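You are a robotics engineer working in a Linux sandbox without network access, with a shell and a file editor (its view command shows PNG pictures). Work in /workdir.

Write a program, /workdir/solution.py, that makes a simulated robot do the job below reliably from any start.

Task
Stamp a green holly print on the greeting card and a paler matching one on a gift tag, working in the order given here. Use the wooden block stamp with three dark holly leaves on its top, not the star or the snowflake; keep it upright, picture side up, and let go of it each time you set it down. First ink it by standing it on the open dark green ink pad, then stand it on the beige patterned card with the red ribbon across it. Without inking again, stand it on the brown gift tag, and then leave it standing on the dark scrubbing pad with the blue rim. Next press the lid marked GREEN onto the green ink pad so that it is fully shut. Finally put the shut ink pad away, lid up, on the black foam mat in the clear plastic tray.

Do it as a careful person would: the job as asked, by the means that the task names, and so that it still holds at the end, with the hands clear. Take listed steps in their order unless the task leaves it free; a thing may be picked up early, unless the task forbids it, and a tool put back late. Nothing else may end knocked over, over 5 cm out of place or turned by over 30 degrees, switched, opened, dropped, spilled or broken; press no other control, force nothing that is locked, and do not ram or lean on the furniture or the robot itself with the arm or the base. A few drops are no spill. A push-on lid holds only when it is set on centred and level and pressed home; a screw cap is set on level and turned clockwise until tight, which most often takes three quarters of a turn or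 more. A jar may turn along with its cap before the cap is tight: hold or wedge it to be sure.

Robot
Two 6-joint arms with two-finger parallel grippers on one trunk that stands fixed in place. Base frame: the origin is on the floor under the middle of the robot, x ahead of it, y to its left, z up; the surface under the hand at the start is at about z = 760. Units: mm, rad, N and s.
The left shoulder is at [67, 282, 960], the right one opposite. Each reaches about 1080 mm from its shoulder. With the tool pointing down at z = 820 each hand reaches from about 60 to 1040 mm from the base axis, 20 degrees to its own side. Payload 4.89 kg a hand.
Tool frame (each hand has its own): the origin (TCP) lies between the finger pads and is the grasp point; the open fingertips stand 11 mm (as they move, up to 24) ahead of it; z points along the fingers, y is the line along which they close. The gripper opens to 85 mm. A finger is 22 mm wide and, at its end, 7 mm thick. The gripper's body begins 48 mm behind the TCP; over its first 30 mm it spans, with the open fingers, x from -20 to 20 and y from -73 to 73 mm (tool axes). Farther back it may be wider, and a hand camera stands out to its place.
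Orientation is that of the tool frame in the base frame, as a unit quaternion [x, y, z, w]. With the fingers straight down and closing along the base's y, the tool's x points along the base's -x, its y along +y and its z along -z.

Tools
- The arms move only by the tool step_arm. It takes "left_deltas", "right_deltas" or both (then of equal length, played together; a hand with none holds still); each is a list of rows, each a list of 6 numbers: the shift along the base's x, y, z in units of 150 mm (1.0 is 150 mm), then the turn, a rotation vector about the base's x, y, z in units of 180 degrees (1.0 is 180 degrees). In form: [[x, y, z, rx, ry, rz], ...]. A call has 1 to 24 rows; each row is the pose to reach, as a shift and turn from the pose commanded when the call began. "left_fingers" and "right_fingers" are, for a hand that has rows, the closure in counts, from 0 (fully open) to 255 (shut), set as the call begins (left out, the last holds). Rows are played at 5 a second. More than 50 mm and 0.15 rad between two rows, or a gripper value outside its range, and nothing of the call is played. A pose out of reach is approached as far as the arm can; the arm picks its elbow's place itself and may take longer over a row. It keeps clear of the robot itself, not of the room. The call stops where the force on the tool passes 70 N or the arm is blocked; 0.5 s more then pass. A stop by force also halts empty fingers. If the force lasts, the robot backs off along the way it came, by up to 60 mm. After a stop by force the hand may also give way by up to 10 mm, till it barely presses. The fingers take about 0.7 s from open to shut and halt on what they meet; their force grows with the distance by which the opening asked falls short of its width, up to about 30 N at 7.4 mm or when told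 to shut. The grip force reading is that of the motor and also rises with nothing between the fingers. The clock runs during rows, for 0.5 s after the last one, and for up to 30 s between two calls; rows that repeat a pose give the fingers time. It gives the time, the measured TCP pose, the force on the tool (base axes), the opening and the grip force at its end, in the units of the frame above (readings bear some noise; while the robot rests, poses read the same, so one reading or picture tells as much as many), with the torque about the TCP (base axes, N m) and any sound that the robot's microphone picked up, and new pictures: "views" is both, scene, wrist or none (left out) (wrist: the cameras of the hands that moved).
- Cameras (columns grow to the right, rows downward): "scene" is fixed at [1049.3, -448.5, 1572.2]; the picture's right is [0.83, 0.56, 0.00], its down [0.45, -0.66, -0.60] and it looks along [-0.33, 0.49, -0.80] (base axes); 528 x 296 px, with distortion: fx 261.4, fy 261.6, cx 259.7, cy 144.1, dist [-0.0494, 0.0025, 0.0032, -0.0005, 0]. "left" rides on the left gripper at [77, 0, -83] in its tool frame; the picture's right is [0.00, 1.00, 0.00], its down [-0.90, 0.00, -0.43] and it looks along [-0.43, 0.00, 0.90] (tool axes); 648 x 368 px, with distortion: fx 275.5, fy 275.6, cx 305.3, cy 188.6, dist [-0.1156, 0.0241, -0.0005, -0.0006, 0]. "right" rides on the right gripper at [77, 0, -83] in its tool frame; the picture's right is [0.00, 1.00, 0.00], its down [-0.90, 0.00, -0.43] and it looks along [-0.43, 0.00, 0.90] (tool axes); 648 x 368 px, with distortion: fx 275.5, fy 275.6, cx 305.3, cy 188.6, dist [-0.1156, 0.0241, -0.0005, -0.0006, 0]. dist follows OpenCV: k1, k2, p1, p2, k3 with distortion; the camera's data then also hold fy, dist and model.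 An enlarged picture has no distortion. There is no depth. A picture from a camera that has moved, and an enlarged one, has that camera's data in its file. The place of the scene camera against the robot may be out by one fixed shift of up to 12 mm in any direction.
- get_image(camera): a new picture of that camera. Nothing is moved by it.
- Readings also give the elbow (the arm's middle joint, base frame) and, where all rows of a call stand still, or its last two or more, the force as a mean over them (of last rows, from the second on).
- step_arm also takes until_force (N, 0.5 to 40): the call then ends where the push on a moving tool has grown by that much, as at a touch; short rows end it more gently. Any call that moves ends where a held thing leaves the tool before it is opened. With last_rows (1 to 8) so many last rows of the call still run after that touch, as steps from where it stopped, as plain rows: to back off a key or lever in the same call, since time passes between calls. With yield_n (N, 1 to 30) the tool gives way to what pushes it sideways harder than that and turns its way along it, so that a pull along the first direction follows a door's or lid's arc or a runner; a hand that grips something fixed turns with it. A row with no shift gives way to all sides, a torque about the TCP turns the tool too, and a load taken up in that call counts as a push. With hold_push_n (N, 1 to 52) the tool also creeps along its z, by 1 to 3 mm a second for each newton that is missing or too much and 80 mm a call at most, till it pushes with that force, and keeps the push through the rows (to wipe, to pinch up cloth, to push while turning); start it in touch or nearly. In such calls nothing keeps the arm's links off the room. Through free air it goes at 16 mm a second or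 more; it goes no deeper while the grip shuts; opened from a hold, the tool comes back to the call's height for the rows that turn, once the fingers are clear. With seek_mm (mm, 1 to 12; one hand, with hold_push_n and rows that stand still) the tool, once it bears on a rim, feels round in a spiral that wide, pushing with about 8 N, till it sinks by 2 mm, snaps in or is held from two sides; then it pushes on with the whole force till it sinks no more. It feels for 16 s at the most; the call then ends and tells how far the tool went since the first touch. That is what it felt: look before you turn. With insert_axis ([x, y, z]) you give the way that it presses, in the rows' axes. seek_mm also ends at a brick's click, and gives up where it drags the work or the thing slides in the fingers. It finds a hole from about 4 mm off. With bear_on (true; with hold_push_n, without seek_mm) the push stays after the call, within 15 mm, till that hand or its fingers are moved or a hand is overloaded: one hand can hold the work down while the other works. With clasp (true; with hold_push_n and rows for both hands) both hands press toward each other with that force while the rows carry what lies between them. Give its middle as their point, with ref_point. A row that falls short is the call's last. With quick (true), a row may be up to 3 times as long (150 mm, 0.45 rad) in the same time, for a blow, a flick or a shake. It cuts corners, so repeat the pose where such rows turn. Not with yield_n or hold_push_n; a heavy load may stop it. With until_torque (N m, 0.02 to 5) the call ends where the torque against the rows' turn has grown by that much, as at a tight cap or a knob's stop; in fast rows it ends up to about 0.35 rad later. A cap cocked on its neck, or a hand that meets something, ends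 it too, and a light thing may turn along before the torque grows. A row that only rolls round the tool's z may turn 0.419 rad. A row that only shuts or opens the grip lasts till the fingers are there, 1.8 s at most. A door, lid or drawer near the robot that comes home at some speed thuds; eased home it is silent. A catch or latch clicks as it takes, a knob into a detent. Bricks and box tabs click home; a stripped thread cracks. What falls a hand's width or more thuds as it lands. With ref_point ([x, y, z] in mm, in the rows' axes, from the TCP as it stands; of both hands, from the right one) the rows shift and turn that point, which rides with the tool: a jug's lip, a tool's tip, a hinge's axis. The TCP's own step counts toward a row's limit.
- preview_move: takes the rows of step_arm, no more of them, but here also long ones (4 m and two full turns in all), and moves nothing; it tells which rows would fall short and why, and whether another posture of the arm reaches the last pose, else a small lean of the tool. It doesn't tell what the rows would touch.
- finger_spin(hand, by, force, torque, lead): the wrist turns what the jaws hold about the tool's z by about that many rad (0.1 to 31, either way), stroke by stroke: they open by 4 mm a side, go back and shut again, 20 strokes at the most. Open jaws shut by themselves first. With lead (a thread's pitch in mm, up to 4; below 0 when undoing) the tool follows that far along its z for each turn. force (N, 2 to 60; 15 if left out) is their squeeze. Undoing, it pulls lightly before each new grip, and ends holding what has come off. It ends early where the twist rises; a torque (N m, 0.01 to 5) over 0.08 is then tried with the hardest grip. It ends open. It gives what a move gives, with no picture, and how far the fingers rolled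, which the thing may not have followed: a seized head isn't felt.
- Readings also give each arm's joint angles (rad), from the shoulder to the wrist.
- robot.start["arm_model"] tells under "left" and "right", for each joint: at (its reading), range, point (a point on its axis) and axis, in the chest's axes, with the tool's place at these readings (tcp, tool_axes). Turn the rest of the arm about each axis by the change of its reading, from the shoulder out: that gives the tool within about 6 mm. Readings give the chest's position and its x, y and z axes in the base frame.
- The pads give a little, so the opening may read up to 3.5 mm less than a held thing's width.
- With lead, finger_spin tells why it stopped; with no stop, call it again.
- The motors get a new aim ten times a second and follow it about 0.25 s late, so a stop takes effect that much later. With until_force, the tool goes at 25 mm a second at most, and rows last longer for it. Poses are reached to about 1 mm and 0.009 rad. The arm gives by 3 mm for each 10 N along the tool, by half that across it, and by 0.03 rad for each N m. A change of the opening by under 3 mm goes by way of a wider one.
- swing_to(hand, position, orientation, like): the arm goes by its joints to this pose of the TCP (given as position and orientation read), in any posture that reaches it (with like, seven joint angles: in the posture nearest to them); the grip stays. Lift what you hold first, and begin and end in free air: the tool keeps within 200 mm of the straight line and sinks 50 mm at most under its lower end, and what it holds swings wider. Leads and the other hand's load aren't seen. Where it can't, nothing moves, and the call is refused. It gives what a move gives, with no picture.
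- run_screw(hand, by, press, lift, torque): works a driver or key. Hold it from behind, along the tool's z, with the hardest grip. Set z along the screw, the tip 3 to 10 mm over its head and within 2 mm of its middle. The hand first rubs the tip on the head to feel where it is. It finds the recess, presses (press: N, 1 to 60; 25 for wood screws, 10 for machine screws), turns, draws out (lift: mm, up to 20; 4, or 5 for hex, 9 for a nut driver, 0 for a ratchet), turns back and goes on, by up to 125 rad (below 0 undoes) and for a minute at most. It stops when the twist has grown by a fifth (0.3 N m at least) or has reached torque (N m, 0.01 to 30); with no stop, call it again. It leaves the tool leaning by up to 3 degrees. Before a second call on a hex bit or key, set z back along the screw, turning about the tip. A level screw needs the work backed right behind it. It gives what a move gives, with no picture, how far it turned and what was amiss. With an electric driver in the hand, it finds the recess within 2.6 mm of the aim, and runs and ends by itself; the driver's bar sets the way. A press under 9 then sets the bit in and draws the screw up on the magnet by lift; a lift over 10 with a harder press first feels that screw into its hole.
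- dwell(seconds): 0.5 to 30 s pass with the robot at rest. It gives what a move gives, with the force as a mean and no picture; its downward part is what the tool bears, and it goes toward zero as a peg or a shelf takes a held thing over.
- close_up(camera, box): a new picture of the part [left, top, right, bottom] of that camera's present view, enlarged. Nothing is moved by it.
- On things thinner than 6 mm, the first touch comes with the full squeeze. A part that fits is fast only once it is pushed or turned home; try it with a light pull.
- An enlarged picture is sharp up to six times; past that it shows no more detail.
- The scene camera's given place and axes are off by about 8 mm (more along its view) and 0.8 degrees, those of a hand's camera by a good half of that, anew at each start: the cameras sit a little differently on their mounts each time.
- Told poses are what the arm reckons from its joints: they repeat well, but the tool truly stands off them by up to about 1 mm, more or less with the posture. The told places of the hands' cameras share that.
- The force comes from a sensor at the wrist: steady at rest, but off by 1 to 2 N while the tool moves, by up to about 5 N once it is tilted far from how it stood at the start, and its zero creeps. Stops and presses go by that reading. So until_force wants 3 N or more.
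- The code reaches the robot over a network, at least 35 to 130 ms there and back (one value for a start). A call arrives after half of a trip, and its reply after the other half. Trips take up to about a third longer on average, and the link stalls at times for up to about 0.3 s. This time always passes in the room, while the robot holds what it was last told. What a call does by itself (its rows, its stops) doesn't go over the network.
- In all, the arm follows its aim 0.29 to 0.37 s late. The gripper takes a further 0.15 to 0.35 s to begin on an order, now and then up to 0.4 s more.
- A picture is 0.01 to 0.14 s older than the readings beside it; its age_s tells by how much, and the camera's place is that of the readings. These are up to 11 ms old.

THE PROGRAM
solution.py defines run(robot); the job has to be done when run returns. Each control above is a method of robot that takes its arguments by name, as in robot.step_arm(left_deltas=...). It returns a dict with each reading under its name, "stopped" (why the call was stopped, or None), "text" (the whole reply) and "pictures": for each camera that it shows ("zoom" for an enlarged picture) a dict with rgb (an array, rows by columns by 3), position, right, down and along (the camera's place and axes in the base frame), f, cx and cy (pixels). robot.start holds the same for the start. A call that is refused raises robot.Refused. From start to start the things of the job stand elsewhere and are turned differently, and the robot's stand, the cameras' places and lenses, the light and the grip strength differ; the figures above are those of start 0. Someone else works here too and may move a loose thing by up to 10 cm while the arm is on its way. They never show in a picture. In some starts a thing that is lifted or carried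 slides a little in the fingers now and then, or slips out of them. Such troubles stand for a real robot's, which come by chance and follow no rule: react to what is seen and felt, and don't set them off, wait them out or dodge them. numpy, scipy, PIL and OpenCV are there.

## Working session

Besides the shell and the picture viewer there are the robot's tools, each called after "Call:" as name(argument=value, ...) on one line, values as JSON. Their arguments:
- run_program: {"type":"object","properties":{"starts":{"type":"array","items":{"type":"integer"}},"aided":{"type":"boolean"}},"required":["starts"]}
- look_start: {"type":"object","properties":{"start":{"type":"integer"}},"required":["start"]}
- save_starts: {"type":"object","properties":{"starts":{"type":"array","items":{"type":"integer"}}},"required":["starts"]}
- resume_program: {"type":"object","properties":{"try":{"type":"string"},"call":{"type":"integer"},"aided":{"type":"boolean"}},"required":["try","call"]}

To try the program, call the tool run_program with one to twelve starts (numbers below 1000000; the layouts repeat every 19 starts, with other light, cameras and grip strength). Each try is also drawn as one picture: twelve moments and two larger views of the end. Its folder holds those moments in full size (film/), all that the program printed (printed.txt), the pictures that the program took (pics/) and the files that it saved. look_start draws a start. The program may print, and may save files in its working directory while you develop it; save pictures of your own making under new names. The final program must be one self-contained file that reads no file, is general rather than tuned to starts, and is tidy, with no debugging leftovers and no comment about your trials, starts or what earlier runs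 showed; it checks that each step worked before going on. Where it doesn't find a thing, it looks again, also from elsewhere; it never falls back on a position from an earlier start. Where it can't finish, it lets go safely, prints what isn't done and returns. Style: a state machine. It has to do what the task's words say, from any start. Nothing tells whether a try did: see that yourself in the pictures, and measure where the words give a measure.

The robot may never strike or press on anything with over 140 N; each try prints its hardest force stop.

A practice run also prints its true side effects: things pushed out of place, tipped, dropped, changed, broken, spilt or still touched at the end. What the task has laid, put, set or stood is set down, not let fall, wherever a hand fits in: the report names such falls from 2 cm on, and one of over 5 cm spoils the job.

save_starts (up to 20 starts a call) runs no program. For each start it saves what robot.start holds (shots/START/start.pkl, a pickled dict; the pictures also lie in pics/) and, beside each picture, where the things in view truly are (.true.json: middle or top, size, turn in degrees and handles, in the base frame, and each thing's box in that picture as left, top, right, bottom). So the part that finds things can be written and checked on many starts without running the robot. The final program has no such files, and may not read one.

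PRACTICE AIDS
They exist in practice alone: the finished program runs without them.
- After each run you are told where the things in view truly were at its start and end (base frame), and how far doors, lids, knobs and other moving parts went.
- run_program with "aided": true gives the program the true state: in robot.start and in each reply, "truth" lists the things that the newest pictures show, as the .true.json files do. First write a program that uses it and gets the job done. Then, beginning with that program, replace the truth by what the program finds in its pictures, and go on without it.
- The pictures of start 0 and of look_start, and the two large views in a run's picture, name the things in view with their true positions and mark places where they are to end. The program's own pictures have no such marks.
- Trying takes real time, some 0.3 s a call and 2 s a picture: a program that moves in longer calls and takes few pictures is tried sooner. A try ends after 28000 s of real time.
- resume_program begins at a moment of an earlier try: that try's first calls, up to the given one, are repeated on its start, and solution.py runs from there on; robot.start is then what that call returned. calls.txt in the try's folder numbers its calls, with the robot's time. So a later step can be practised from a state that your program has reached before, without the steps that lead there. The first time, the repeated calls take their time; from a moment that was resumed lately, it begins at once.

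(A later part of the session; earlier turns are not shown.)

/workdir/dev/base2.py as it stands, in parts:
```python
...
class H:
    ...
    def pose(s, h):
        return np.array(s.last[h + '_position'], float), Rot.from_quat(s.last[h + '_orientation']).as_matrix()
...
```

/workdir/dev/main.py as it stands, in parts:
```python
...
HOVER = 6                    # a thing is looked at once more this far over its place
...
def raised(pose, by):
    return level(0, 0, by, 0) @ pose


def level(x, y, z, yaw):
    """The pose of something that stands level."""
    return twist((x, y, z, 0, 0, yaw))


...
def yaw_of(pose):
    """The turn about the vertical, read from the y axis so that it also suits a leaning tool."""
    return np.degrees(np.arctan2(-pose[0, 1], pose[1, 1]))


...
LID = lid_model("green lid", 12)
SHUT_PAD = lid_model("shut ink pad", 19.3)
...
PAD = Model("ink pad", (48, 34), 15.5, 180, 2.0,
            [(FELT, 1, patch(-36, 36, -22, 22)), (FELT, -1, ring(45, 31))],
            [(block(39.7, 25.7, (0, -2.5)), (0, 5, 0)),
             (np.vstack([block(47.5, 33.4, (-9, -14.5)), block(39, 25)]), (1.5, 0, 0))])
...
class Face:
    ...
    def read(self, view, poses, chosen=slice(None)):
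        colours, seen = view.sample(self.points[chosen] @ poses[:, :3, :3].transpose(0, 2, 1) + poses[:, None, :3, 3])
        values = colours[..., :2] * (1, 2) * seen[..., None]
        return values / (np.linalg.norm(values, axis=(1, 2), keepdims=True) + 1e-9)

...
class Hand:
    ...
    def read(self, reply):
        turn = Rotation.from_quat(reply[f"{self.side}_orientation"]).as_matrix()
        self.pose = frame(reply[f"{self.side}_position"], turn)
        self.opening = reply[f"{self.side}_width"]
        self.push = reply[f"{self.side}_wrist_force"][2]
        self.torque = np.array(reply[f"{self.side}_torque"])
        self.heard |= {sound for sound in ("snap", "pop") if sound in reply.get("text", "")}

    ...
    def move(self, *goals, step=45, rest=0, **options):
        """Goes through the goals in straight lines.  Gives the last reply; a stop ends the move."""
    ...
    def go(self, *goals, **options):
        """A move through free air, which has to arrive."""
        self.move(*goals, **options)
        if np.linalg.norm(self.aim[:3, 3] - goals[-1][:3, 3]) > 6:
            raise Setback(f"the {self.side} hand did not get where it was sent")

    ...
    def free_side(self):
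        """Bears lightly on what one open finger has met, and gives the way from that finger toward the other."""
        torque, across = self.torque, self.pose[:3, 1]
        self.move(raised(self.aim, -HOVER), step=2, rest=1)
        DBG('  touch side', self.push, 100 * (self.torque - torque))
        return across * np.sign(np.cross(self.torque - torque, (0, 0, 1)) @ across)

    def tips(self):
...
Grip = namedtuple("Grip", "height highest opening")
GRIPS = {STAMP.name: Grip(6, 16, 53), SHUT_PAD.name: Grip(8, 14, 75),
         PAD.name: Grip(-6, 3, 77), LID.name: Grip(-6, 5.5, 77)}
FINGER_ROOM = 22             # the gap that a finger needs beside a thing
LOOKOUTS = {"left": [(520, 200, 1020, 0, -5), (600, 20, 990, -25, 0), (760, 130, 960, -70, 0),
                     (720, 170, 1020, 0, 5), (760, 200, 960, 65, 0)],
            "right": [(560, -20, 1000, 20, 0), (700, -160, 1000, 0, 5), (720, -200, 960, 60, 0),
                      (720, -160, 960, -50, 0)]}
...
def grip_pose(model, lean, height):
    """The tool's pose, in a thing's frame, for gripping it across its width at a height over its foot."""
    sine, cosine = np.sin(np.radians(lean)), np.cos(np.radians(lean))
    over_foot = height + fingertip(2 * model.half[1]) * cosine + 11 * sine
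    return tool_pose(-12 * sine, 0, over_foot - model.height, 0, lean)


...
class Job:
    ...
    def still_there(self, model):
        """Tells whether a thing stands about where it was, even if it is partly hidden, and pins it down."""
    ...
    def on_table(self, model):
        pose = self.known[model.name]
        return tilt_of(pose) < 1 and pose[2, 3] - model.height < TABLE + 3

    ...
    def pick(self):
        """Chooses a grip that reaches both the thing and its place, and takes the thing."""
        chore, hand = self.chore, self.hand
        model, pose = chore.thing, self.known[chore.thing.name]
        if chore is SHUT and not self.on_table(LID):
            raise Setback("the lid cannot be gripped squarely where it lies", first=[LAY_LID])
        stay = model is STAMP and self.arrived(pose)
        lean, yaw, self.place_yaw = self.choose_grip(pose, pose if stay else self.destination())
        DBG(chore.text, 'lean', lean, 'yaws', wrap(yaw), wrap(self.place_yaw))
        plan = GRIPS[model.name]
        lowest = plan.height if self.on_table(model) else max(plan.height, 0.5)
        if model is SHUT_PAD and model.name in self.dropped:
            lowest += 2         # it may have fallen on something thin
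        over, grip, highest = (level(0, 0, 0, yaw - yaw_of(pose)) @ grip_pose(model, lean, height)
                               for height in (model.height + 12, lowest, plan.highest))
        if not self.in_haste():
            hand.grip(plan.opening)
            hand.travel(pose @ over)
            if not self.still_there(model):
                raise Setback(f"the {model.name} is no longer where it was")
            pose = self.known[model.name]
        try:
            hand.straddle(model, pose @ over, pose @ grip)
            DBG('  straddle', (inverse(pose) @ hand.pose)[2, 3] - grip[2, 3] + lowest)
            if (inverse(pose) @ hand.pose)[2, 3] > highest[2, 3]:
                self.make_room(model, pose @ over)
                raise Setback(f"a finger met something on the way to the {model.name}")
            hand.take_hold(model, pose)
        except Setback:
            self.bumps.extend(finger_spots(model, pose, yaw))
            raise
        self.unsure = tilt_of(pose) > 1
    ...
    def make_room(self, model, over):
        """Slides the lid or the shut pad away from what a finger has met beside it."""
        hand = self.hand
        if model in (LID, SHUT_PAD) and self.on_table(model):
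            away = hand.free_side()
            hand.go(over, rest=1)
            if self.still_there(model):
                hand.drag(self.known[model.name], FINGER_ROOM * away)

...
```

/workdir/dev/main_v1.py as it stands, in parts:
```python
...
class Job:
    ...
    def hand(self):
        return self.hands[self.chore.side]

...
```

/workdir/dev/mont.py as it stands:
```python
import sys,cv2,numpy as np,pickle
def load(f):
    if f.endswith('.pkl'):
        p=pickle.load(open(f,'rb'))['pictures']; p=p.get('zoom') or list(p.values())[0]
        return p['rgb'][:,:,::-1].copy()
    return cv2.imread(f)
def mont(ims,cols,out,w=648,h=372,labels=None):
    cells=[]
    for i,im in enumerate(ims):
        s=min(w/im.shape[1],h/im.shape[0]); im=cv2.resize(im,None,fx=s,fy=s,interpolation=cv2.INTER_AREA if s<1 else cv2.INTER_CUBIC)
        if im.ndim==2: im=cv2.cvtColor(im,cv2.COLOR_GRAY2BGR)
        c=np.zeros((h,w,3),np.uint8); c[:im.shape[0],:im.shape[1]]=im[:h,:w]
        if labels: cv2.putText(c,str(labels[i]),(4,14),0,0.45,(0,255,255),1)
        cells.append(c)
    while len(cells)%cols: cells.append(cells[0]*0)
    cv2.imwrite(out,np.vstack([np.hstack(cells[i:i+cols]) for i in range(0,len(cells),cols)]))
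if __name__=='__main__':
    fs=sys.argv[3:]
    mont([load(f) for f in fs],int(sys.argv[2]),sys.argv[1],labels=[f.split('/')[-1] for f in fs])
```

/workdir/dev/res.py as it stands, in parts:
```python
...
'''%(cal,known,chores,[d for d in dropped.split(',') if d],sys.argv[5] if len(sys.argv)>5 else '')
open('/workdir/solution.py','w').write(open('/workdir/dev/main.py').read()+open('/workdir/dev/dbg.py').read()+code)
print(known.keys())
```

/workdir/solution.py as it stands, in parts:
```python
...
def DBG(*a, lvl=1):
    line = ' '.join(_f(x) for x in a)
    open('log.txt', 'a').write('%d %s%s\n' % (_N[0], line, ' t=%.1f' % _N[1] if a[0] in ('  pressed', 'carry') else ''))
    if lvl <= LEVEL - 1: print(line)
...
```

View /workdir/view/a.png

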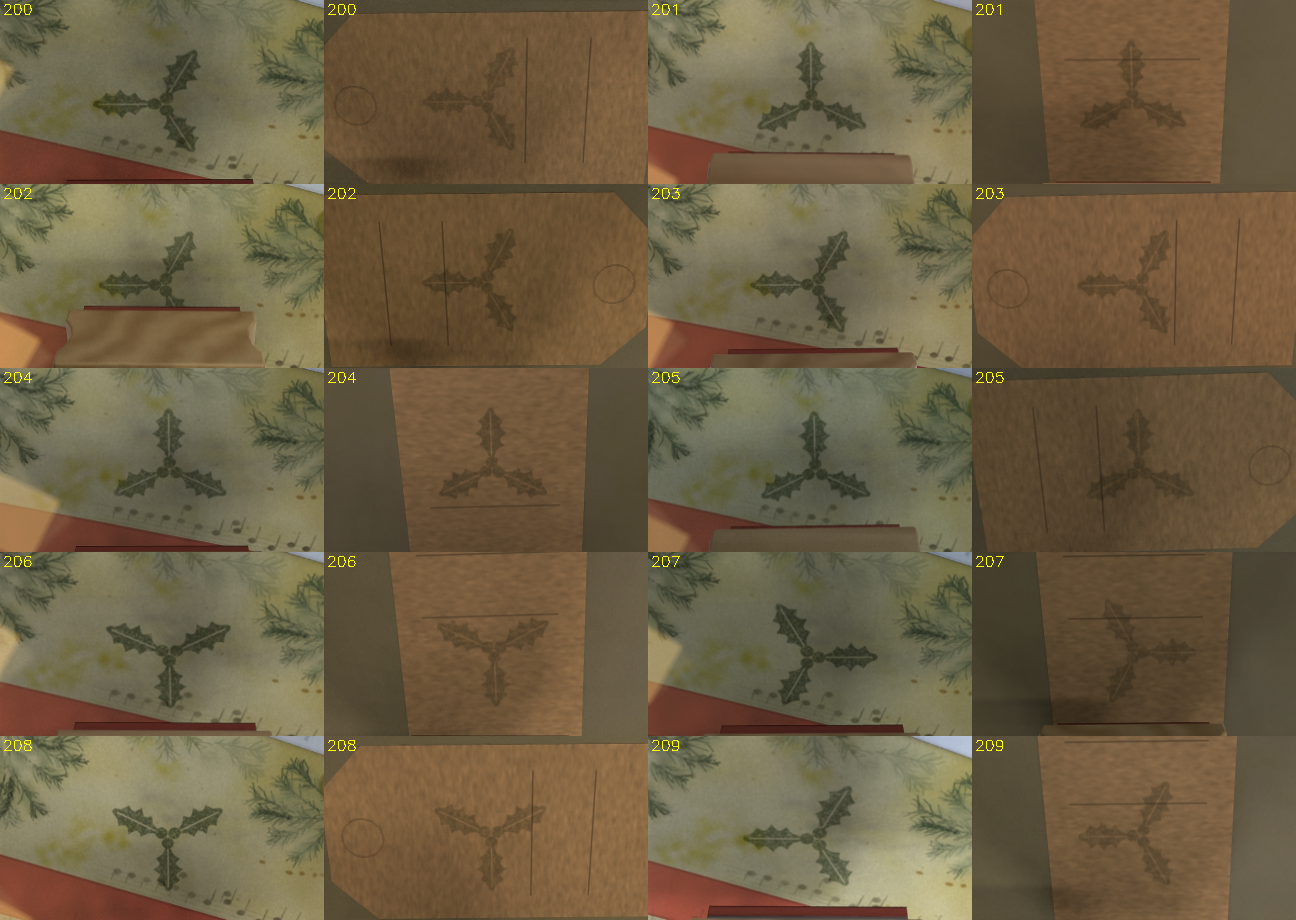

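```bash
cd /workdir && python3 dev/rp.py 057_start216 2 304 307 311 312 2>&1 | tail -3; python3 dev/rp.py 2>&1 | tail -1; cat dev/diag.py | head -50
```

```text
IndexError: list index out of range
import sys; sys.path.insert(0,'/workdir/dev')
from rp import *
TN={'green lid':'green ink pad lid','shut ink pad':'green ink pad lid','holly stamp':'holly stamp','ink pad':'green ink pad','card':'acetate card front','gift tag':'kraft gift tag','scrubbing pad':'stamp scrubbing pad','foam mat':'black foam stamping mat'}
def true_fit(v,model,m):
    t=m['truth'][TN[model.name]]; c=t['centre']; h={'shut ink pad':12,'foam mat':12}.get(model.name,model.height)
    z=c[2]+h/2 if model.name not in('card','gift tag') else TABLE+model.height
    ss=[v.fit(model,level(c[0],c[1],z,t['yaw']+k),SAME_HEIGHT) for k in (0,90,180,270)]
    return max(ss,key=lambda s:s.quality)
def parts(v,model,pose):
    match,shown=v.agreement(model,pose)
    cols=[]
    for c,sg,pts in model.areas:
        col,seen=v.sample(apply(pose,pts)[None])
        cols.append(np.round(np.median(col[seen],axis=0),2).tolist() if seen.any() else None)
    return np.round((match+.02)/(shown+.04),2),np.round(shown,2),cols
if __name__=='__main__':
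    ims=[]
    for a in sys.argv[1:]:
        run,call,name=a.split(':'); model=[m for n,m in MODELS.items() if n.startswith(name)][0]
        m=at(looks(run),int(call)); v=view(m); s=true_fit(v,model,m); p=parts(v,model,s.pose)
        print(a,'q %.2f'%s.quality,'supp %.2f'%(2*s.quality-p[0].min()),p[0],p[1],str(p[2]).replace('000000','')[:0],[[round(x,2) for x in c] if c else None for c in p[2]])
        im=cv2.imread(m['file']); im[v.clear==0]//=2
        for corners,_ in model.edges: cv2.polylines(im,[cv2.convexHull(v.project(apply(s.pose,corners)).astype(np.int32))],True,(255,255,0),1)
        im=cv2.resize(im,(432,245),interpolation=cv2.INTER_AREA); cv2.putText(im,a,(2,14),0,.5,(0,255,255)); ims.append(im)
    while len(ims)%3: ims.append(ims[0]*0)
    cv2.imwrite('/workdir/view/a.png',np.vstack([np.hstack(ims[i:i+3]) for i in range(0,len(ims),3)]))
```

View /workdir/view/a.png

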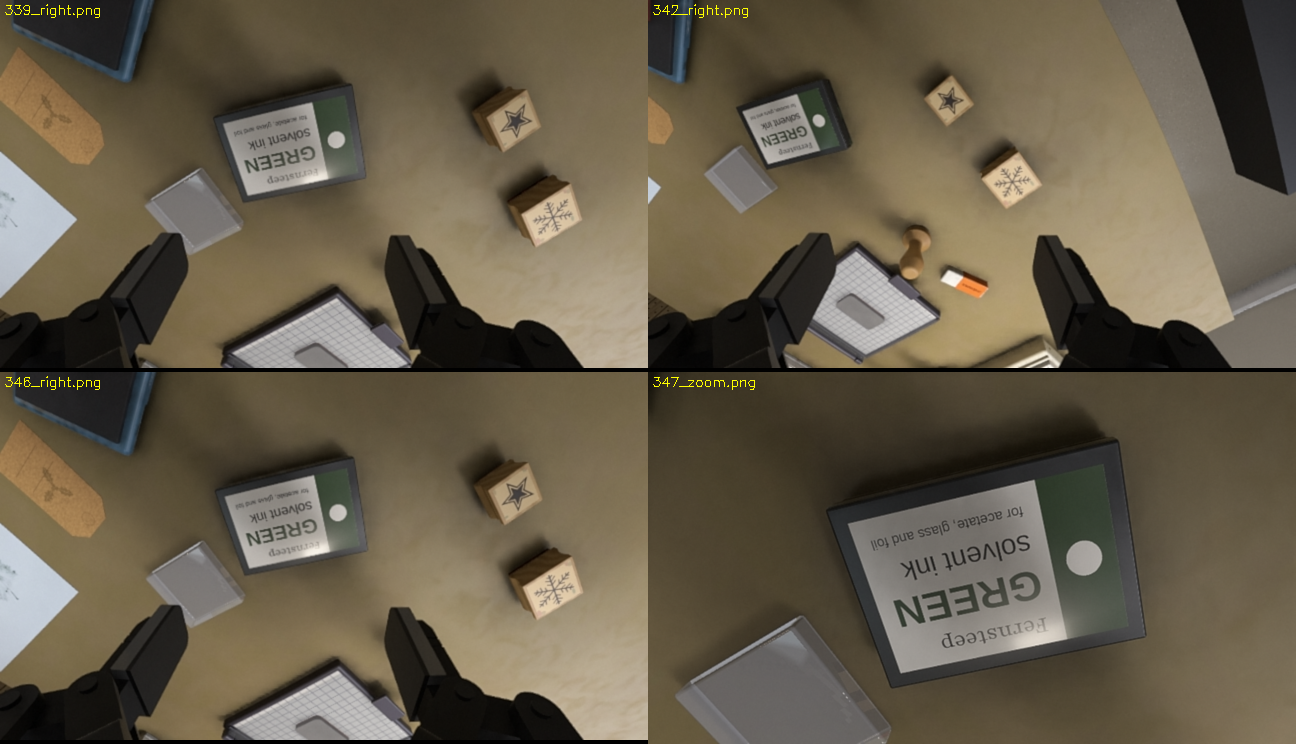

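```bash
cd /workdir && grep -n "tick_off\|mount" runs/048_start117/log.txt | cut -c1-90; python3 dev/res.py 048_start117 158 'SCRUB,SHUT,' '' 'BACK=Chore("back",STAMP,TAG,(0,0),90,TOUCH,(9,26))
    for left in (85,80,75,70,64):
        job.setbacks.clear(); job.bumps.clear(); arm_drop(STAMP,left); job.chores=[SCRUB]; job.run(); state(job,"holly stamp","stamp scrubbing pad")
        if job.chores: return
        job.chores=[BACK]; job.run()
    job.chores=[]'; python3 -m py_compile solution.py; sed -n 175,200p runs/048_start117/calls.txt | cut -c1-100
```

```text
12:23 mount [0.01 1.13 12.01 -0.43 -0.09 0.58] [('green', 7, 0.92, 'err [0.31 0.46] 0.0'),
72:78 tick_off ink the stamp
120:131 tick_off stamp the card
155:164 tick_off stamp the gift tag
197:204 tick_off stand the stamp on the scrubbing pad
243:253 tick_off press the lid onto the ink pad
281:289 tick_off bring the shut ink pad within reach of both hands
292:310 mount [1.60 -2.68 3.99 -0.30 -0.35 0.05] [('shut ', 2, 0.78, 'err [0.43 -0.38] 0.0
329:346 tick_off put the ink pad on the foam mat
dict_keys(['holly stamp', 'green lid', 'ink pad', 'card', 'gift tag', 'scrubbing pad'])
175 164.6 s preview_move
176 164.7 s preview_move
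177 166.2 s step_arm
178 167.9 s step_arm
179 168.0 s get_image
180 168.0 s close_up
181 171.4 s step_arm
182 172.9 s step_arm
183 172.9 s get_image
184 173.0 s close_up
185 174.2 s step_arm
186 175.3 s step_arm
187 175.3 s get_image
188 177.3 s step_arm
189 177.3 s get_image
190 177.4 s get_image
191 177.4 s close_up
192 177.5 s preview_move
193 179.8 s step_arm
194 179.8 s get_image
195 179.9 s get_image
196 180.0 s close_up
197 180.0 s preview_move
198 181.4 s step_arm
199 181.4 s get_image
200 184.0 s step_arm
```

Call:
resume_program(try="048_start117", call=164, aided=true)

```text
start 117: the program ran to its end; ended at 512 s after 228 calls; force stops 0; side effects: holly stamp tipped; picture: runs/058_start117/film.png
truly, at the start (base frame, mm): holly stamp middle [731.0, 241.0, 772.0], turned 7.0 degrees; green ink pad middle [913.0, 200.0, 768.0], turned -13.0 degrees; acetate card front middle [895.0, -82.0, 761.0], turned -137.0 degrees; kraft gift tag middle [725.0, 49.0, 760.0], turned 134.0 degrees; stamp scrubbing pad middle [561.0, 22.0, 767.0], turned -172.0 degrees; black foam stamping mat middle [855.0, -285.0, 770.0], turned -103.0 degrees; felt ink blender middle [582.0, 350.0, 793.0], turned -90.0 degrees; stamping platform lid middle [730.0, 390.0, 780.0], turned to -0.2 degrees (shut 0.0, open 115.0); greeting cling stamp middle [725.0, 390.0, 775.0], turned -90.0 degrees; eraser middle [580.0, 440.0, 766.0], turned -70.0 degrees; cream gift tag middle [585.0, -140.0, 760.0], turned 7.0 degrees; stamping platform middle [730.0, 390.0, 772.0], turned -90.0 degrees; scalloped stamp block middle [430.0, -150.0, 772.0], turned -90.0 degrees; embossing machine crank middle [775.0, 556.0, 906.0], turned to 0.0 degrees (shut 0.0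, open 360.0); snowflake stamp middle [450.0, 350.0, 772.0], turned -90.0 degrees; star stamp middle [450.0, 250.0, 772.0], turned -90.0 degrees
truly, at the end (base frame, mm): holly stamp middle [650.0, 70.0, 780.0], turned -28.0 degrees; green ink pad middle [913.0, 200.0, 768.0], turned -12.0 degrees; acetate card front middle [895.0, -81.0, 761.0], turned -137.0 degrees; kraft gift tag middle [726.0, 49.0, 760.0], turned 134.0 degrees; stamp scrubbing pad middle [561.0, 22.0, 767.0], turned -172.0 degrees; black foam stamping mat middle [855.0, -285.0, 770.0], turned -103.0 degrees; green ink pad lid middle [800.0, 160.0, 766.0], turned -90.0 degrees; square stamp block middle [690.0, 165.0, 766.0], turned -99.0 degrees; stamping platform lid middle [730.0, 390.0, 780.0], turned to -0.2 degrees (shut 0.0, open 115.0); greeting cling stamp middle [725.0, 390.0, 775.0], turned -90.0 degrees; stamping platform middle [730.0, 390.0, 772.0], turned -90.0 degrees; felt ink blender middle [582.0, 350.0, 793.0], turned -90.0 degrees; gold ink pad lid middle [960.0, 315.0, 773.0], turned -93.0 degrees; white card blank middle [603.0, -385.0, 760.0], turned 1.0 degrees; gold ink pad middle [960.0, 315.0, 768.0], turned -93.0 degrees; white foam tape roll middle [400.0, -550.0, 766.0], turned -90.0 degrees
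truly, parts that move: stamping platform lid turns from 0 (shut) to 115 (open) degrees: -0.2 at the start, -0.2 to -0.2 on the way, -0.2 at the end; embossing machine crank turns from 0 (shut) to 360 (open) degrees: 0 at the start, 0 to 0 on the way, 0 at the end; stamp cleaner pump slides from 0 (shut) to 6 (open) mm: -0 at the start, -0 to -0 on the way, -0 at the end
DROP 85 [650.0, 70.0, 780.0] tilt 90
Setback: the holly stamp slipped out of the fingers
Setback: the holly stamp is not to be seen
Setback: the holly stamp is not to be seen
Setback: the holly stamp is not to be seen
Setback: the holly stamp is not to be seen
Setback: the holly stamp is not to be seen
Setback: the holly stamp is not to be seen
Setback: the holly stamp is not to be seen
Setback: the holly stamp is not to be seen
Setback: the holly stamp is not to be seen
Not done: stand the stamp on the scrubbing pad
STATE [('holly stamp', [650.0, 70.0, 780.0], -28.0, 90), ('stamp scrubb', [561.0, 22.0, 767.0], -172.0, 0)]
```

```bash
cd /workdir && python3 dev/res.py 048_start117 204 'SHUT,' '' 'real=Job.shut
    def fake(self):
        print("REACHED SHUT"); self.chores[:]=[LAY_LID]; self.place=level(790,120,TABLE,0); self.place_yaw=yaw_of(self.hand.aim); return self.carry
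    Job.shut=fake
    for left in (12,28,45,62,80):
        job.setbacks.clear(); job.bumps.clear(); arm_drop(LID,left); job.chores=[SHUT]; job.run(); state(job,"green ink pad","green ink pad lid")
        if job.chores: return
    Job.shut=real; job.chores=[SHUT]; job.run()
    for left in (260,200,140,60):
        job.setbacks.clear(); job.bumps.clear(); arm_drop(SHUT_PAD,left); job.chores=[HAND_OVER]; job.run(); state(job,"green ink pad","green ink pad lid")
        if job.chores: return
        misplace(job,SHUT_PAD,(913,200,-13),2); job.dropped.clear()
    job.chores=[]'; python3 -m py_compile solution.py
```

```text
dict_keys(['holly stamp', 'green lid', 'ink pad', 'card', 'gift tag', 'scrubbing pad'])
```

Call:
resume_program(try="048_start117", call=204, aided=true)

```text
start 117: the program ran to its end; ended at 1338 s after 1283 calls; force stops 0; side effects: none; picture: runs/059_start117/film.png
truly, at the start (base frame, mm): holly stamp middle [731.0, 241.0, 772.0], turned 7.0 degrees; green ink pad middle [913.0, 200.0, 768.0], turned -13.0 degrees; acetate card front middle [895.0, -82.0, 761.0], turned -137.0 degrees; kraft gift tag middle [725.0, 49.0, 760.0], turned 134.0 degrees; stamp scrubbing pad middle [561.0, 22.0, 767.0], turned -172.0 degrees; black foam stamping mat middle [855.0, -285.0, 770.0], turned -103.0 degrees; felt ink blender middle [582.0, 350.0, 793.0], turned -90.0 degrees; stamping platform lid middle [730.0, 390.0, 780.0], turned to -0.2 degrees (shut 0.0, open 115.0); greeting cling stamp middle [725.0, 390.0, 775.0], turned -90.0 degrees; eraser middle [580.0, 440.0, 766.0], turned -70.0 degrees; cream gift tag middle [585.0, -140.0, 760.0], turned 7.0 degrees; stamping platform middle [730.0, 390.0, 772.0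], turned -90.0 degrees; scalloped stamp block middle [430.0, -150.0, 772.0], turned -90.0 degrees; embossing machine crank middle [775.0, 556.0, 906.0], turned to 0.0 degrees (shut 0.0, open 360.0); snowflake stamp middle [450.0, 350.0, 772.0], turned -90.0 degrees; star stamp middle [450.0, 250.0, 772.0], turned -90.0 degrees
truly, at the end (base frame, mm): holly stamp middle [560.0, 23.0, 787.0], turned 7.0 degrees; green ink pad middle [913.0, 199.0, 768.0], turned -13.0 degrees; acetate card front middle [895.0, -83.0, 761.0], turned -137.0 degrees; kraft gift tag middle [727.0, 53.0, 760.0], turned 135.0 degrees; stamp scrubbing pad middle [561.0, 22.0, 767.0], turned -172.0 degrees; black foam stamping mat middle [855.0, -285.0, 770.0], turned -103.0 degrees; green ink pad lid middle [913.0, 199.0, 773.0], turned -13.0 degrees; gold ink pad lid middle [960.0, 315.0, 773.0], turned -93.0 degrees; gold ink pad middle [960.0, 315.0, 768.0], turned -93.0 degrees; red ink pad lid middle [965.0, 420.0, 773.0], turned -88.0 degrees; square stamp block middle [690.0, 165.0, 766.0], turned -99.0 degrees; red ink pad middle [965.0, 420.0, 768.0], turned -88.0 degrees; white card blank middle [603.0, -385.0, 760.0], turned 1.0 degrees; scrap card sheet middle [896.0, -48.0, 760.0], turned -92.0 degrees; stamping platform lid middle [730.0, 390.0, 780.0], turned to -0.2 degrees (shut 0.0, open 115.0); greeting cling stamp middle [725.0, 390.0, 775.0], turned -90.0 degrees
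truly, parts that move: stamping platform lid turns from 0 (shut) to 115 (open) degrees: -0.2 at the start, -0.2 to -0.2 on the way, -0.2 at the end; embossing machine crank turns from 0 (shut) to 360 (open) degrees: 0 at the start, 0 to 0 on the way, 0 at the end; stamp cleaner pump slides from 0 (shut) to 6 (open) mm: -0 at the start, -0 to -0 on the way, -0 at the end
DROP 12 [890.0, 190.0, 777.0] tilt 13
Setback: the green lid slipped out of the fingers
Setback: the lid cannot be gripped squarely where it lies
REACHED SHUT
STATE [('green ink pa', [913.0, 201.0, 768.0], -12.0, 0), ('green ink pa', [790.0, 119.0, 766.0], -11.0, 0)]
DROP 28 [890.0, 185.0, 778.0] tilt 13
Setback: the green lid slipped out of the fingers
Setback: the lid cannot be gripped squarely where it lies
REACHED SHUT
STATE [('green ink pa', [914.0, 201.0, 768.0], -12.0, 0), ('green ink pa', [790.0, 118.0, 766.0], -11.0, 0)]
DROP 45 [877.0, 169.0, 775.0] tilt 13
Setback: the green lid slipped out of the fingers
Setback: the lid cannot be gripped squarely where it lies
REACHED SHUT
STATE [('green ink pa', [914.0, 201.0, 768.0], -12.0, 0), ('green ink pa', [790.0, 119.0, 766.0], -12.0, 0)]
DROP 62 [861.0, 161.0, 774.0] tilt 14
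Setback: the green lid slipped out of the fingers
Setback: the lid cannot be gripped squarely where it lies
REACHED SHUT
STATE [('green ink pa', [914.0, 201.0, 768.0], -12.0, 0), ('green ink pa', [791.0, 119.0, 766.0], -12.0, 0)]
DROP 80 [848.0, 146.0, 770.0] tilt 6
Setback: the green lid slipped out of the fingers
Setback: the lid cannot be gripped squarely where it lies
Setback: a finger met something on the way to the green lid
Setback: a finger met something on the way to the green lid
Setback: a finger met something on the way to the green lid
Setback: a finger met something on the way to the green lid
Setback: a finger met something on the way to the green lid
Setback: a finger met something on the way to the green lid
REACHED SHUT
STATE [('green ink pa', [920.0, 209.0, 768.0], -17.0, 0), ('green ink pa', [791.0, 120.0, 766.0], -17.0, 0)]
DROP 260 [844.0, 204.0, 768.0] tilt 0
Setback: the shut ink pad slipped out of the fingers
STATE [('green ink pa', [585.0, 182.0, 768.0], -23.0, 0), ('green ink pa', [585.0, 182.0, 773.0], -23.0, 0)]
DROP 200 [784.0, 193.0, 768.0] tilt 0
Setback: the shut ink pad slipped out of the fingers
STATE [('green ink pa', [585.0, 183.0, 768.0], -23.0, 0), ('green ink pa', [585.0, 183.0, 773.0], -23.0, 0)]
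DROP 140 [730.0, 223.0, 774.0] tilt 11
Setback: the shut ink pad slipped out of the fingers
STATE [('green ink pa', [585.0, 182.0, 768.0], -23.0, 0), ('green ink pa', [585.0, 182.0, 773.0], -23.0, 0)]
DROP 60 [624.0, 197.0, 775.0] tilt 9
Setback: the shut ink pad slipped out of the fingers
STATE [('green ink pa', [498.0, 155.0, 768.0], -29.0, 0), ('green ink pa', [498.0, 155.0, 773.0], -29.0, 0)]
```

```bash
cd /workdir && awk '/DROP 80/{f=1} /DROP 260/{f=0} f' runs/059_start117/log.txt | grep -v "^[0-9]*     \. " | grep -v "begin\|prepare\|recover\| pick " | cut -c1-150 | head -90
```

```text
593 !! DROP 80 [848.0, 146.0, 770.0] tilt 6
594 !! Setback: the green lid slipped out of the fingers
602    lean? green lid 0.87 0.89 4.52
603    lean? green lid 0.87 0.89 5.44
603   spot green lid [848.2 146.3 775.3] -21.96 q 0.89 shown 1.00 dz 0.00 tilt 5.44 err [0.25 0.28] 0.0
603 !! Setback: the lid cannot be gripped squarely where it lies
608    lean? green lid 0.84 0.82 4.70
609    lean? green lid 0.80 0.80 5.42
609   spot green lid [848.3 146.4 775.5] -22.07 q 0.80 shown 1.00 dz 0.00 tilt 5.42 err [0.35 0.36] -0.1
613   free [585.0 174.0 760.0] 80.36
613   azimuth -23.57 0.00 0
613   azimuth -22.07 0.40 0
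615 lay the lid on a free piece of table lean 0 yaws -22.07 -23.57
620   still green lid [-0.26 -0.01 0.20] q 0.80 shown 1.00 tilt 5.93 err [0.09 0.35] 0.1
622   straddle 7.99
622 !! Setback: a finger met something on the way to the green lid
628    lean? green lid 0.85 0.83 4.53
629    lean? green lid 0.80 0.79 5.34
629   spot green lid [848.6 146.3 775.6] -22.18 q 0.79 shown 1.00 dz 0.00 tilt 5.34 err [0.58 0.28] -0.2
633   free [585.0 174.0 760.0] 80.36
633   azimuth -23.57 0.00 0
633   azimuth -22.18 0.42 2
635 lay the lid on a free piece of table lean 0 yaws -22.18 -23.57
640   still green lid [-0.18 0.23 0.20] q 0.79 shown 1.00 tilt 5.92 err [0.40 0.51] -0.0
642   straddle 7.61
642 !! Setback: a finger met something on the way to the green lid
648    lean? green lid 0.84 0.85 4.46
649    lean? green lid 0.79 0.79 5.31
649   spot green lid [848.6 146.4 775.4] -22.38 q 0.79 shown 1.00 dz 0.00 tilt 5.31 err [-0.36 0.43] -0.4
653   free [585.0 174.0 760.0] 80.36
653   azimuth -23.57 0.00 0
653   azimuth -22.38 0.41 4
655 lay the lid on a free piece of table lean 0 yaws -22.38 -23.57
660   still green lid [-0.14 -0.22 0.22] q 0.78 shown 1.00 tilt 5.90 err [-0.50 0.20] -0.2
662   straddle 7.53
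662 !! Setback: a finger met something on the way to the green lid
668    lean? green lid 0.87 0.87 4.74
669    lean? green lid 0.80 0.80 5.35
669   spot green lid [848.7 146.4 775.4] -22.49 q 0.80 shown 1.00 dz 0.00 tilt 5.35 err [-0.25 0.41] -0.5
673   free [585.0 174.0 760.0] 80.36
673   azimuth -23.57 0.00 0
673   azimuth -22.49 0.41 6
675 lay the lid on a free piece of table lean 0 yaws -22.49 -23.57
680   still green lid [-0.06 -0.04 0.19] q 0.80 shown 1.00 tilt 5.86 err [-0.31 0.37] -0.3
682   straddle 7.64
682 !! Setback: a finger met something on the way to the green lid
688    lean? green lid 0.85 0.85 0.50
689    lean? green lid 0.81 0.82 0.48
689   spot green lid [849.4 146.2 772.0] -23.06 q 0.81 shown 1.00 dz 0.04 tilt 0.00 err [0.37 1.19] -0.1
693   free [585.0 174.0 760.0] 80.36
693   azimuth -23.57 0.00 0
693   azimuth -23.06 0.42 8
695 lay the lid on a free piece of table lean 0 yaws -23.06 -23.57
700   still green lid [-0.31 -0.01 0.12] q 0.84 shown 1.00 tilt 0.00 err [0.06 1.18] 0.1
702   straddle 15.28
703   touch side -0.60 [-2.00 -4.00 1.00]
706   still green lid [0.05 0.04 0.00] q 0.86 shown 1.00 tilt 0.00 err [0.11 1.22] 0.1
712 !! Setback: a finger met something on the way to the green lid
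720    lean? green lid 0.81 0.81 1.02
721    lean? green lid 0.77 0.77 0.58
721   spot green lid [855.2 157.3 772.0] -22.66 q 0.77 shown 1.00 dz -0.01 tilt 0.00 err [0.21 0.32] 0.3
725   free [585.0 174.0 760.0] 80.36
725   azimuth -23.57 0.00 0
725   azimuth -22.66 0.44 10
727 lay the lid on a free piece of table lean 0 yaws -22.66 -23.57
732   still green lid [-0.08 0.20 0.16] q 0.84 shown 1.00 tilt 0.00 err [0.13 0.52] 0.5
734   straddle 15.48
735   touch side 4.00 [17.00 -9.00 4.00]
738   still green lid [0.21 -0.10 -0.01] q 0.84 shown 1.00 tilt 0.00 err [0.34 0.42] 0.5
744 !! Setback: a finger met something on the way to the green lid
752    lean? green lid 0.93 0.93 0.43
753    lean? green lid 0.93 0.92 0.42
753   spot green lid [850.3 143.2 772.0] -22.56 q 0.93 shown 1.00 dz 0.05 tilt 0.00 err [0.28 1.20] 0.4
757   free [585.0 174.0 760.0] 80.36
757   azimuth -23.57 0.00 0
757   azimuth -22.56 0.29 12
759 lay the lid on a free piece of table lean 0 yaws -22.56 -23.57
764   still green lid [-0.08 -0.45 0.04] q 0.88 shown 1.00 tilt 0.00 err [0.20 0.76] 0.5
766   straddle 0.68
769   hold green lid q 0.86 vs centred [0.17 0.87 -0.00] err [0.59 1.13] 0.4
772   slide [0.03 0.13 0.02] like 0.98 err [0.77 1.27 -0.02] tilt 0.2 true 0
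772 carry lay the lid on a free piece of table t=863.4
774   slide [0.04 0.12 0.11] like 0.98 err [0.55 1.28 0.29] tilt 0.2 true 0
777   slide [0.02 0.15 0.10] like 0.97 err [-0.19 0.36 0.26] tilt 0.2 true 0
777 set_down lay the lid on a free piece of table
780   slide [-0.01 0.18 0.04] like 0.97 err [0.35 0.85 -0.07] tilt 0.3 true 0
780 press lay the lid on a free piece of table
781   pressed lay the lid on a free piece of table early 0.01 tilt 0.22 t=873.0
783 check lay the lid on a free piece of table
785   still green lid [0.04 -0.19 0.01] q 0.90 shown 1.00 tilt 0.00 err [0.35 0.84] 0.4
```

```bash
cd /workdir && python3 - <<'EOF'
p='dev/main.py'
s=open(p).read()
s=s.replace('''        """Bears lightly on what one open finger has met, and gives the way from that finger toward the other."""
        torque, across = self.torque, self.pose[:3, 1]
        self.move(raised(self.aim, -HOVER), step=2, rest=1)
        DBG('  touch side', self.push, 100 * (self.torque - torque))
        return across * np.sign(np.cross(self.torque - torque, (0, 0, 1)) @ across)
''','''        """Bears lightly on what one open finger has met; gives the way toward the other finger, or None."""
        torque, across = self.torque, self.pose[:3, 1]
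        self.move(raised(self.aim, -HOVER), step=2, rest=1)
        DBG('  touch side', self.push, 100 * (self.torque - torque))
        moment = np.cross(self.torque - torque, (0, 0, 1)) @ across
        return across * np.sign(moment) if abs(moment) > 0.06 else None
''')
s=s.replace('''        if model in (LID, SHUT_PAD) and self.on_table(model):
            away = hand.free_side()
            hand.go(over, rest=1)
            if self.still_there(model):
''','''        if model in (LID, SHUT_PAD) and (away := hand.free_side()) is not None:
            hand.go(over, rest=1)
            if self.still_there(model):
''')
open(p,'w').write(s)
EOF
grep -h "touch side" runs/*/log.txt | cut -d' ' -f2- ; python3 dev/res.py 048_start117 204 'SHUT,' '' 'real=Job.shut
    def fake(self):
        print("REACHED SHUT"); self.chores[:]=[LAY_LID]; self.place=level(790,120,TABLE,0); self.place_yaw=yaw_of(self.hand.aim); return self.carry
    Job.shut=fake
    for goal in ((848,146,-22),(858,154,-13),(895,138,-13),(826,215,-5),(880,140,20)):
        job.setbacks.clear(); job.bumps.clear(); misplace(job,LID,goal,20); state(job,"green ink pad lid"); job.chores=[SHUT]; job.run(); state(job,"green ink pad","green ink pad lid")
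        if job.chores: return
    job.chores=[]'; python3 -m py_compile solution.py
```

```text
  touch side 1.40 [11.00 6.00 -1.00] [1.00 -0.01 -0.01]
  touch side 0.80 [-1.00 13.00 -3.00] [0.99 -0.16 -0.01]
  touch side 0.50 [1.00 0.00 2.00] [0.99 -0.16 0.00]
  touch side 0.90 [5.00 -6.00 2.00] [-1.00 0.00 0.00]
  touch side 0.50 [7.00 1.00 0.00] [1.00 -0.00 -0.00]
  touch side 0.20 [-2.00 0.00 2.00] [1.00 0.01 0.00]
  touch side 0.80 [-4.00 -5.00 -1.00] [0.38 0.92 0.00]
  touch side 0.40 [-8.00 -4.00 -3.00] [0.56 0.83 0.00]
  touch side 0.50 [2.00 -2.00 3.00] [-1.00 -0.01 0.00]
  touch side -0.10 [12.00 5.00 1.00] [-0.38 -0.93 0.00]
  touch side 6.90 [-24.0 6.00 -4.00]
  touch side 6.30 [-39.0 4.00 -5.00]
  touch side 6.00 [-16.00 -4.00 -4.00]
  touch side 5.90 [-32.0 8.00 -5.00]
  touch side 4.90 [-27.0 1.00 -4.00]
  touch side 6.00 [-11.00 1.00 -3.00]
  touch side -0.60 [-2.00 -4.00 1.00]
  touch side 4.00 [17.00 -9.00 4.00]
dict_keys(['holly stamp', 'green lid', 'ink pad', 'card', 'gift tag', 'scrubbing pad'])
```

Call:
resume_program(try="048_start117", call=204, aided=true)

```text
start 117: the program ran to its end; ended at 658 s after 457 calls; force stops 0; side effects: none; picture: runs/060_start117/film.png
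truly, at the start (base frame, mm): holly stamp middle [731.0, 241.0, 772.0], turned 7.0 degrees; green ink pad middle [913.0, 200.0, 768.0], turned -13.0 degrees; acetate card front middle [895.0, -82.0, 761.0], turned -137.0 degrees; kraft gift tag middle [725.0, 49.0, 760.0], turned 134.0 degrees; stamp scrubbing pad middle [561.0, 22.0, 767.0], turned -172.0 degrees; black foam stamping mat middle [855.0, -285.0, 770.0], turned -103.0 degrees; felt ink blender middle [582.0, 350.0, 793.0], turned -90.0 degrees; stamping platform lid middle [730.0, 390.0, 780.0], turned to -0.2 degrees (shut 0.0, open 115.0); greeting cling stamp middle [725.0, 390.0, 775.0], turned -90.0 degrees; eraser middle [580.0, 440.0, 766.0], turned -70.0 degrees; cream gift tag middle [585.0, -140.0, 760.0], turned 7.0 degrees; stamping platform middle [730.0, 390.0, 772.0], turned -90.0 degrees; scalloped stamp block middle [430.0, -150.0, 772.0], turned -90.0 degrees; embossing machine crank middle [775.0, 556.0, 906.0], turned to 0.0 degrees (shut 0.0, open 360.0); snowflake stamp middle [450.0, 350.0, 772.0], turned -90.0 degrees; star stamp middle [450.0, 250.0, 772.0], turned -90.0 degrees
truly, at the end (base frame, mm): holly stamp middle [560.0, 23.0, 787.0], turned 7.0 degrees; green ink pad middle [914.0, 200.0, 768.0], turned -13.0 degrees; acetate card front middle [893.0, -97.0, 761.0], turned -135.0 degrees; kraft gift tag middle [726.0, 51.0, 760.0], turned 134.0 degrees; stamp scrubbing pad middle [561.0, 22.0, 767.0], turned -172.0 degrees; black foam stamping mat middle [855.0, -285.0, 770.0], turned -103.0 degrees; green ink pad lid middle [861.0, 146.0, 770.0], turned -14.0 degrees; square stamp block middle [690.0, 165.0, 766.0], turned -99.0 degrees; scrap card sheet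 middle [893.0, -62.0, 760.0], turned -90.0 degrees; gold ink pad lid middle [960.0, 315.0, 773.0], turned -93.0 degrees; gold ink pad middle [960.0, 315.0, 768.0], turned -93.0 degrees; gold border sticker middle [755.0, -87.0, 760.0], turned -75.0 degrees; silver gem sticker middle [745.0, -86.0, 761.0], turned -13.0 degrees; gem sticker sheet middle [737.0, -90.0, 760.0], turned -75.0 degrees; silver gem sticker middle [735.0, -92.0, 761.0], turned 47.0 degrees; silver gem sticker middle [749.0, -102.0, 761.0], turned -53.0 degrees
truly, parts that move: stamping platform lid turns from 0 (shut) to 115 (open) degrees: -0.2 at the start, -0.2 to -0.2 on the way, -0.2 at the end; embossing machine crank turns from 0 (shut) to 360 (open) degrees: 0 at the start, 0 to 0 on the way, 0 at the end; stamp cleaner pump slides from 0 (shut) to 6 (open) mm: -0 at the start, -0 to -0 on the way, -0 at the end
STATE [('green ink pa', [848.0, 142.0, 766.0], -21.0, 0)]
Setback: a finger met something on the way to the green lid
REACHED SHUT
STATE [('green ink pa', [913.0, 201.0, 768.0], -13.0, 0), ('green ink pa', [790.0, 119.0, 766.0], -12.0, 0)]
STATE [('green ink pa', [857.0, 147.0, 770.0], -14.0, 6)]
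Setback: the lid cannot be gripped squarely where it lies
Setback: a finger met something on the way to the green lid
Setback: a finger met something on the way to the green lid
Setback: a finger met something on the way to the green lid
Setback: a finger met something on the way to the green lid
Setback: a finger met something on the way to the green lid
Setback: a finger met something on the way to the green lid
Setback: a finger met something on the way to the green lid
Setback: a finger met something on the way to the green lid
Setback: a finger met something on the way to the green lid
Setback: a finger met something on the way to the green lid
Not done: lay the lid on a free piece of table
Not done: press the lid onto the ink pad
STATE [('green ink pa', [914.0, 200.0, 768.0], -13.0, 0), ('green ink pa', [861.0, 146.0, 770.0], -14.0, 6)]
```

```bash
cd /workdir && awk '/STATE.*857/{f=1} f' runs/060_start117/log.txt | grep -v "begin\|prepare\|recover\| pick \|lean?\|azimuth\|free \[" | cut -c1-130 | awk '/still green/{g=1} g' | head -70; grep -n "still green" runs/060_start117/log.txt | tail -3
```

```text
150   still green lid [-0.18 -0.25 0.26] q 0.80 shown 1.00 tilt 6.54 err [0.37 0.30] 0.2
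151     . l 10 [858.2 146.6 784.8] [-0.40 -0.40 1.50] 77.20 stopped in row 10 (left hand): the force on the tool changed by as muc
152     . l 1 [858.2 146.7 787.7] [-0.10 0.30 -0.80] 77.20 
152   straddle 7.28
153     . l 5 [858.3 146.6 784.2] [-1.70 0.40 4.20] 77.60 
153   touch side 4.20 [15.00 -10.00 7.00]
154     . l 2 [857.5 143.9 803.5] [-0.20 0.30 -0.90] 77.20 
156   still green lid [0.03 0.26 -0.07] q 0.78 shown 1.00 tilt 6.73 err [0.39 -0.44] 0.1
157     . l 1 [857.4 143.9 824.0] [-0.40 0.40 -1.20] 77.20 
158     . l 1 [857.5 143.9 824.0] [-0.30 0.30 -1.10] 0.00 
159     . l 2 [856.9 144.9 805.2] [-0.20 0.30 -0.30] 0.00 
160     . l 13 [857.3 144.6 799.4] [0.00 0.20 0.70] 0.00 stopped in row 11 (left hand): the force on the tool changed by as much a
161     . l 8 [852.2 124.0 797.2] [0.60 1.90 2.20] 0.00 
162     . l 1 [851.4 123.9 816.8] [-0.50 0.10 -1.40] 0.00 
162 !! Setback: a finger met something on the way to the green lid
164     . l 1 [851.6 123.9 817.0] [-0.20 0.20 -1.10] 77.60 
165     . l 3 [851.6 123.9 841.4] [-0.10 0.10 -1.50] 77.60 
166     . l 1 [851.5 123.9 841.6] [-0.20 0.20 -1.70] 85.20 
169     . l 5 [872.0 142.6 884.7] [0.10 -0.10 -0.50] 85.20 
171   spot green lid [857.7 147.4 775.5] -14.23 q 0.79 shown 1.00 dz 0.00 tilt 5.46 err [-0.28 0.40] -0.2
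172     . l 12 [600.1 19.90 989.6] [0.20 0.20 -0.60] 85.20 
174     . l 9 [519.8 199.8 1019.8] [0.20 -0.40 -0.50] 85.20 
177 lay the lid on a free piece of table lean 0 yaws -14.23 -23.01
178     . l 1 [519.8 199.8 1019.8] [0.10 -0.40 -0.30] 77.20 
180     . l 14 [857.4 144.3 803.6] [-0.50 0.00 -0.10] 77.20 
182   still green lid [-0.16 -0.04 0.25] q 0.80 shown 1.00 tilt 6.45 err [-0.44 0.36] -0.0
183     . l 10 [858.1 146.3 784.5] [-0.10 -0.90 1.50] 77.60 stopped in row 10 (left hand): the force on the tool changed by as muc
184     . l 1 [858.3 146.4 787.7] [-0.10 -0.20 -1.00] 77.20 
184   straddle 7.49
185     . l 5 [858.0 146.3 783.9] [-1.20 0.00 4.10] 77.60 
185   touch side 4.10 [14.00 -6.00 3.00]
186     . l 2 [858.0 144.1 803.5] [0.30 -0.10 -1.10] 77.20 
188   still green lid [0.21 0.15 0.19] q 0.78 shown 1.00 tilt 6.56 err [-0.23 -0.49] 0.2
189     . l 1 [857.9 144.2 824.0] [-0.40 0.00 -1.30] 77.20 
190     . l 1 [858.0 144.3 824.2] [-0.10 0.00 -1.10] 0.00 
191     . l 2 [856.6 144.5 804.3] [-0.20 0.30 -0.30] 0.00 
192     . l 13 [856.4 144.0 799.3] [-0.10 -0.10 0.40] 0.00 stopped in row 11 (left hand): the force on the tool changed by as much
193     . l 8 [852.2 123.7 797.0] [0.70 2.00 1.60] 0.00 
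194     . l 1 [851.7 123.7 815.8] [-0.30 0.40 -1.00] 0.00 
194 !! Setback: a finger met something on the way to the green lid
196     . l 1 [851.9 123.7 816.0] [0.10 0.10 -1.10] 77.20 
197     . l 3 [851.7 123.7 841.8] [-0.30 0.30 -1.10] 77.20 
198     . l 1 [851.8 123.7 841.9] [-0.30 0.30 -1.20] 85.20 
201     . l 5 [871.8 142.6 885.3] [-0.30 -0.40 -0.60] 85.20 
203   spot green lid [858.8 147.3 775.5] -14.16 q 0.77 shown 1.00 dz 0.00 tilt 5.31 err [0.78 0.33] -0.2
204     . l 12 [599.9 19.30 990.8] [0.30 0.00 -0.50] 85.20 
206     . l 9 [519.6 199.6 1020.3] [0.30 -0.60 -0.50] 85.20 
209 lay the lid on a free piece of table lean 0 yaws -14.16 -23.29
210     . l 1 [519.6 199.5 1020.3] [0.20 -0.70 -0.70] 77.20 
212     . l 14 [858.0 144.1 804.2] [-0.40 -0.10 -0.10] 77.20 
214   still green lid [-0.20 0.00 0.28] q 0.79 shown 1.00 tilt 6.41 err [0.59 0.33] 0.1
215     . l 10 [858.5 146.0 784.7] [0.10 -0.30 0.90] 77.60 stopped in row 10 (left hand): the force on the tool changed by as much
216     . l 1 [858.4 146.1 787.5] [-0.20 0.20 -1.00] 77.20 
216   straddle 7.25
217     . l 5 [858.8 145.7 784.0] [-1.60 0.40 4.20] 78.00 
217   touch side 4.20 [15.00 -8.00 6.00]
218     . l 2 [858.6 143.3 803.0] [-0.30 0.30 -0.80] 77.20 
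220   still green lid [-0.07 -0.08 0.03] q 0.79 shown 1.00 tilt 6.71 err [-0.48 0.25] 0.1
221     . l 1 [858.2 143.2 823.5] [-0.50 0.20 -1.00] 77.20 
222     . l 1 [858.3 143.3 823.5] [0.10 0.20 -1.10] 0.00 
223     . l 2 [858.9 144.8 804.9] [0.10 -0.10 -0.20] 0.00 
224     . l 13 [858.0 144.1 799.1] [0.00 0.60 1.20] 0.00 stopped in row 13 (left hand): the force on the tool changed by as much a
225     . l 8 [853.1 124.0 797.0] [0.70 1.80 2.40] 0.00 
226     . l 1 [852.7 123.6 816.0] [0.00 0.60 -0.80] 0.00 
226 !! Setback: a finger met something on the way to the green lid
228     . l 1 [852.8 123.6 816.2] [-0.10 0.40 -1.20] 77.60 
229     . l 3 [852.5 123.6 841.2] [-0.30 0.10 -1.00] 77.60 
230     . l 1 [852.6 123.6 841.3] [-0.30 0.30 -1.30] 85.20 
233     . l 5 [872.9 142.9 885.5] [0.00 0.00 -0.70] 85.20 
235   spot green lid [858.7 147.1 775.4] -14.08 q 0.78 shown 1.00 dz 0.00 tilt 5.43 err [0.74 0.14] -0.1
430:412   still green lid [-0.11 -0.27 -0.01] q 0.78 shown 1.00 tilt 6.60 err [-0.05 0.18] 0.1
457:438   still green lid [-0.08 0.17 0.24] q 0.77 shown 1.00 tilt 6.53 err [-0.33 0.49] 0.0
464:444   still green lid [0.45 -0.32 0.02] q 0.77 shown 1.00 tilt 6.56 err [0.12 0.17] 0.0
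```

```bash
cd /workdir && python3 - <<'EOF'
p='dev/main.py'
s=open(p).read()
s=s.replace('''        plan = GRIPS[model.name]
        lowest = plan.height if self.on_table(model) else max(plan.height, 0.5)
        if model is SHUT_PAD and model.name in self.dropped:
            lowest += 2         # it may have fallen on something thin
        over, grip, highest = (level(0, 0, 0, yaw - yaw_of(pose)) @ grip_pose(model, lean, height)
                               for height in (model.height + 12, lowest, plan.highest))
''','''        flat = self.on_table(model) and not (model is SHUT_PAD and model.name in self.dropped)
        plan = (GRIPS if flat else HIGH_GRIPS)[model.name]
        over, grip, highest = (level(0, 0, 0, yaw - yaw_of(pose)) @ grip_pose(model, lean, height)
                               for height in (model.height + 12, plan.height, plan.highest))
''')
s=s.replace("- grip[2, 3] + lowest)","- grip[2, 3] + plan.height)")
s=s.replace('''         PAD.name: Grip(-6, 3, 77), LID.name: Grip(-6, 5.5, 77)}
''','''         PAD.name: Grip(-6, 3, 77), LID.name: Grip(-6, 5.5, 77)}
# The same for a thing that lies, or may have fallen, on something other than the bare table.
HIGH_GRIPS = {**GRIPS, SHUT_PAD.name: Grip(10, 15, 75), PAD.name: Grip(0.5, 3, 77), LID.name: Grip(0.5, 8.5, 77)}

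''')
open(p,'w').write(s)
EOF
grep -n "lowest" dev/main.py; python3 dev/res.py 048_start117 204 'SHUT,' '' 'real=Job.shut
    def fake(self):
        print("REACHED SHUT"); self.chores[:]=[LAY_LID]; self.place=level(790,120,TABLE,0); self.place_yaw=yaw_of(self.hand.aim); return self.carry
    Job.shut=fake
    for goal in ((858,154,-13),(895,145,-13),(826,215,-5),(880,150,20),(850,170,40),(845,185,77)):
        job.setbacks.clear(); job.bumps.clear(); misplace(job,LID,goal,20); state(job,"green ink pad lid"); job.chores=[SHUT]; job.run(); state(job,"green ink pad","green ink pad lid")
        if job.chores: return
    job.chores=[]'; python3 -m py_compile solution.py
```

```text
593:        """The lowest point of the fingertips."""
dict_keys(['holly stamp', 'green lid', 'ink pad', 'card', 'gift tag', 'scrubbing pad'])
```

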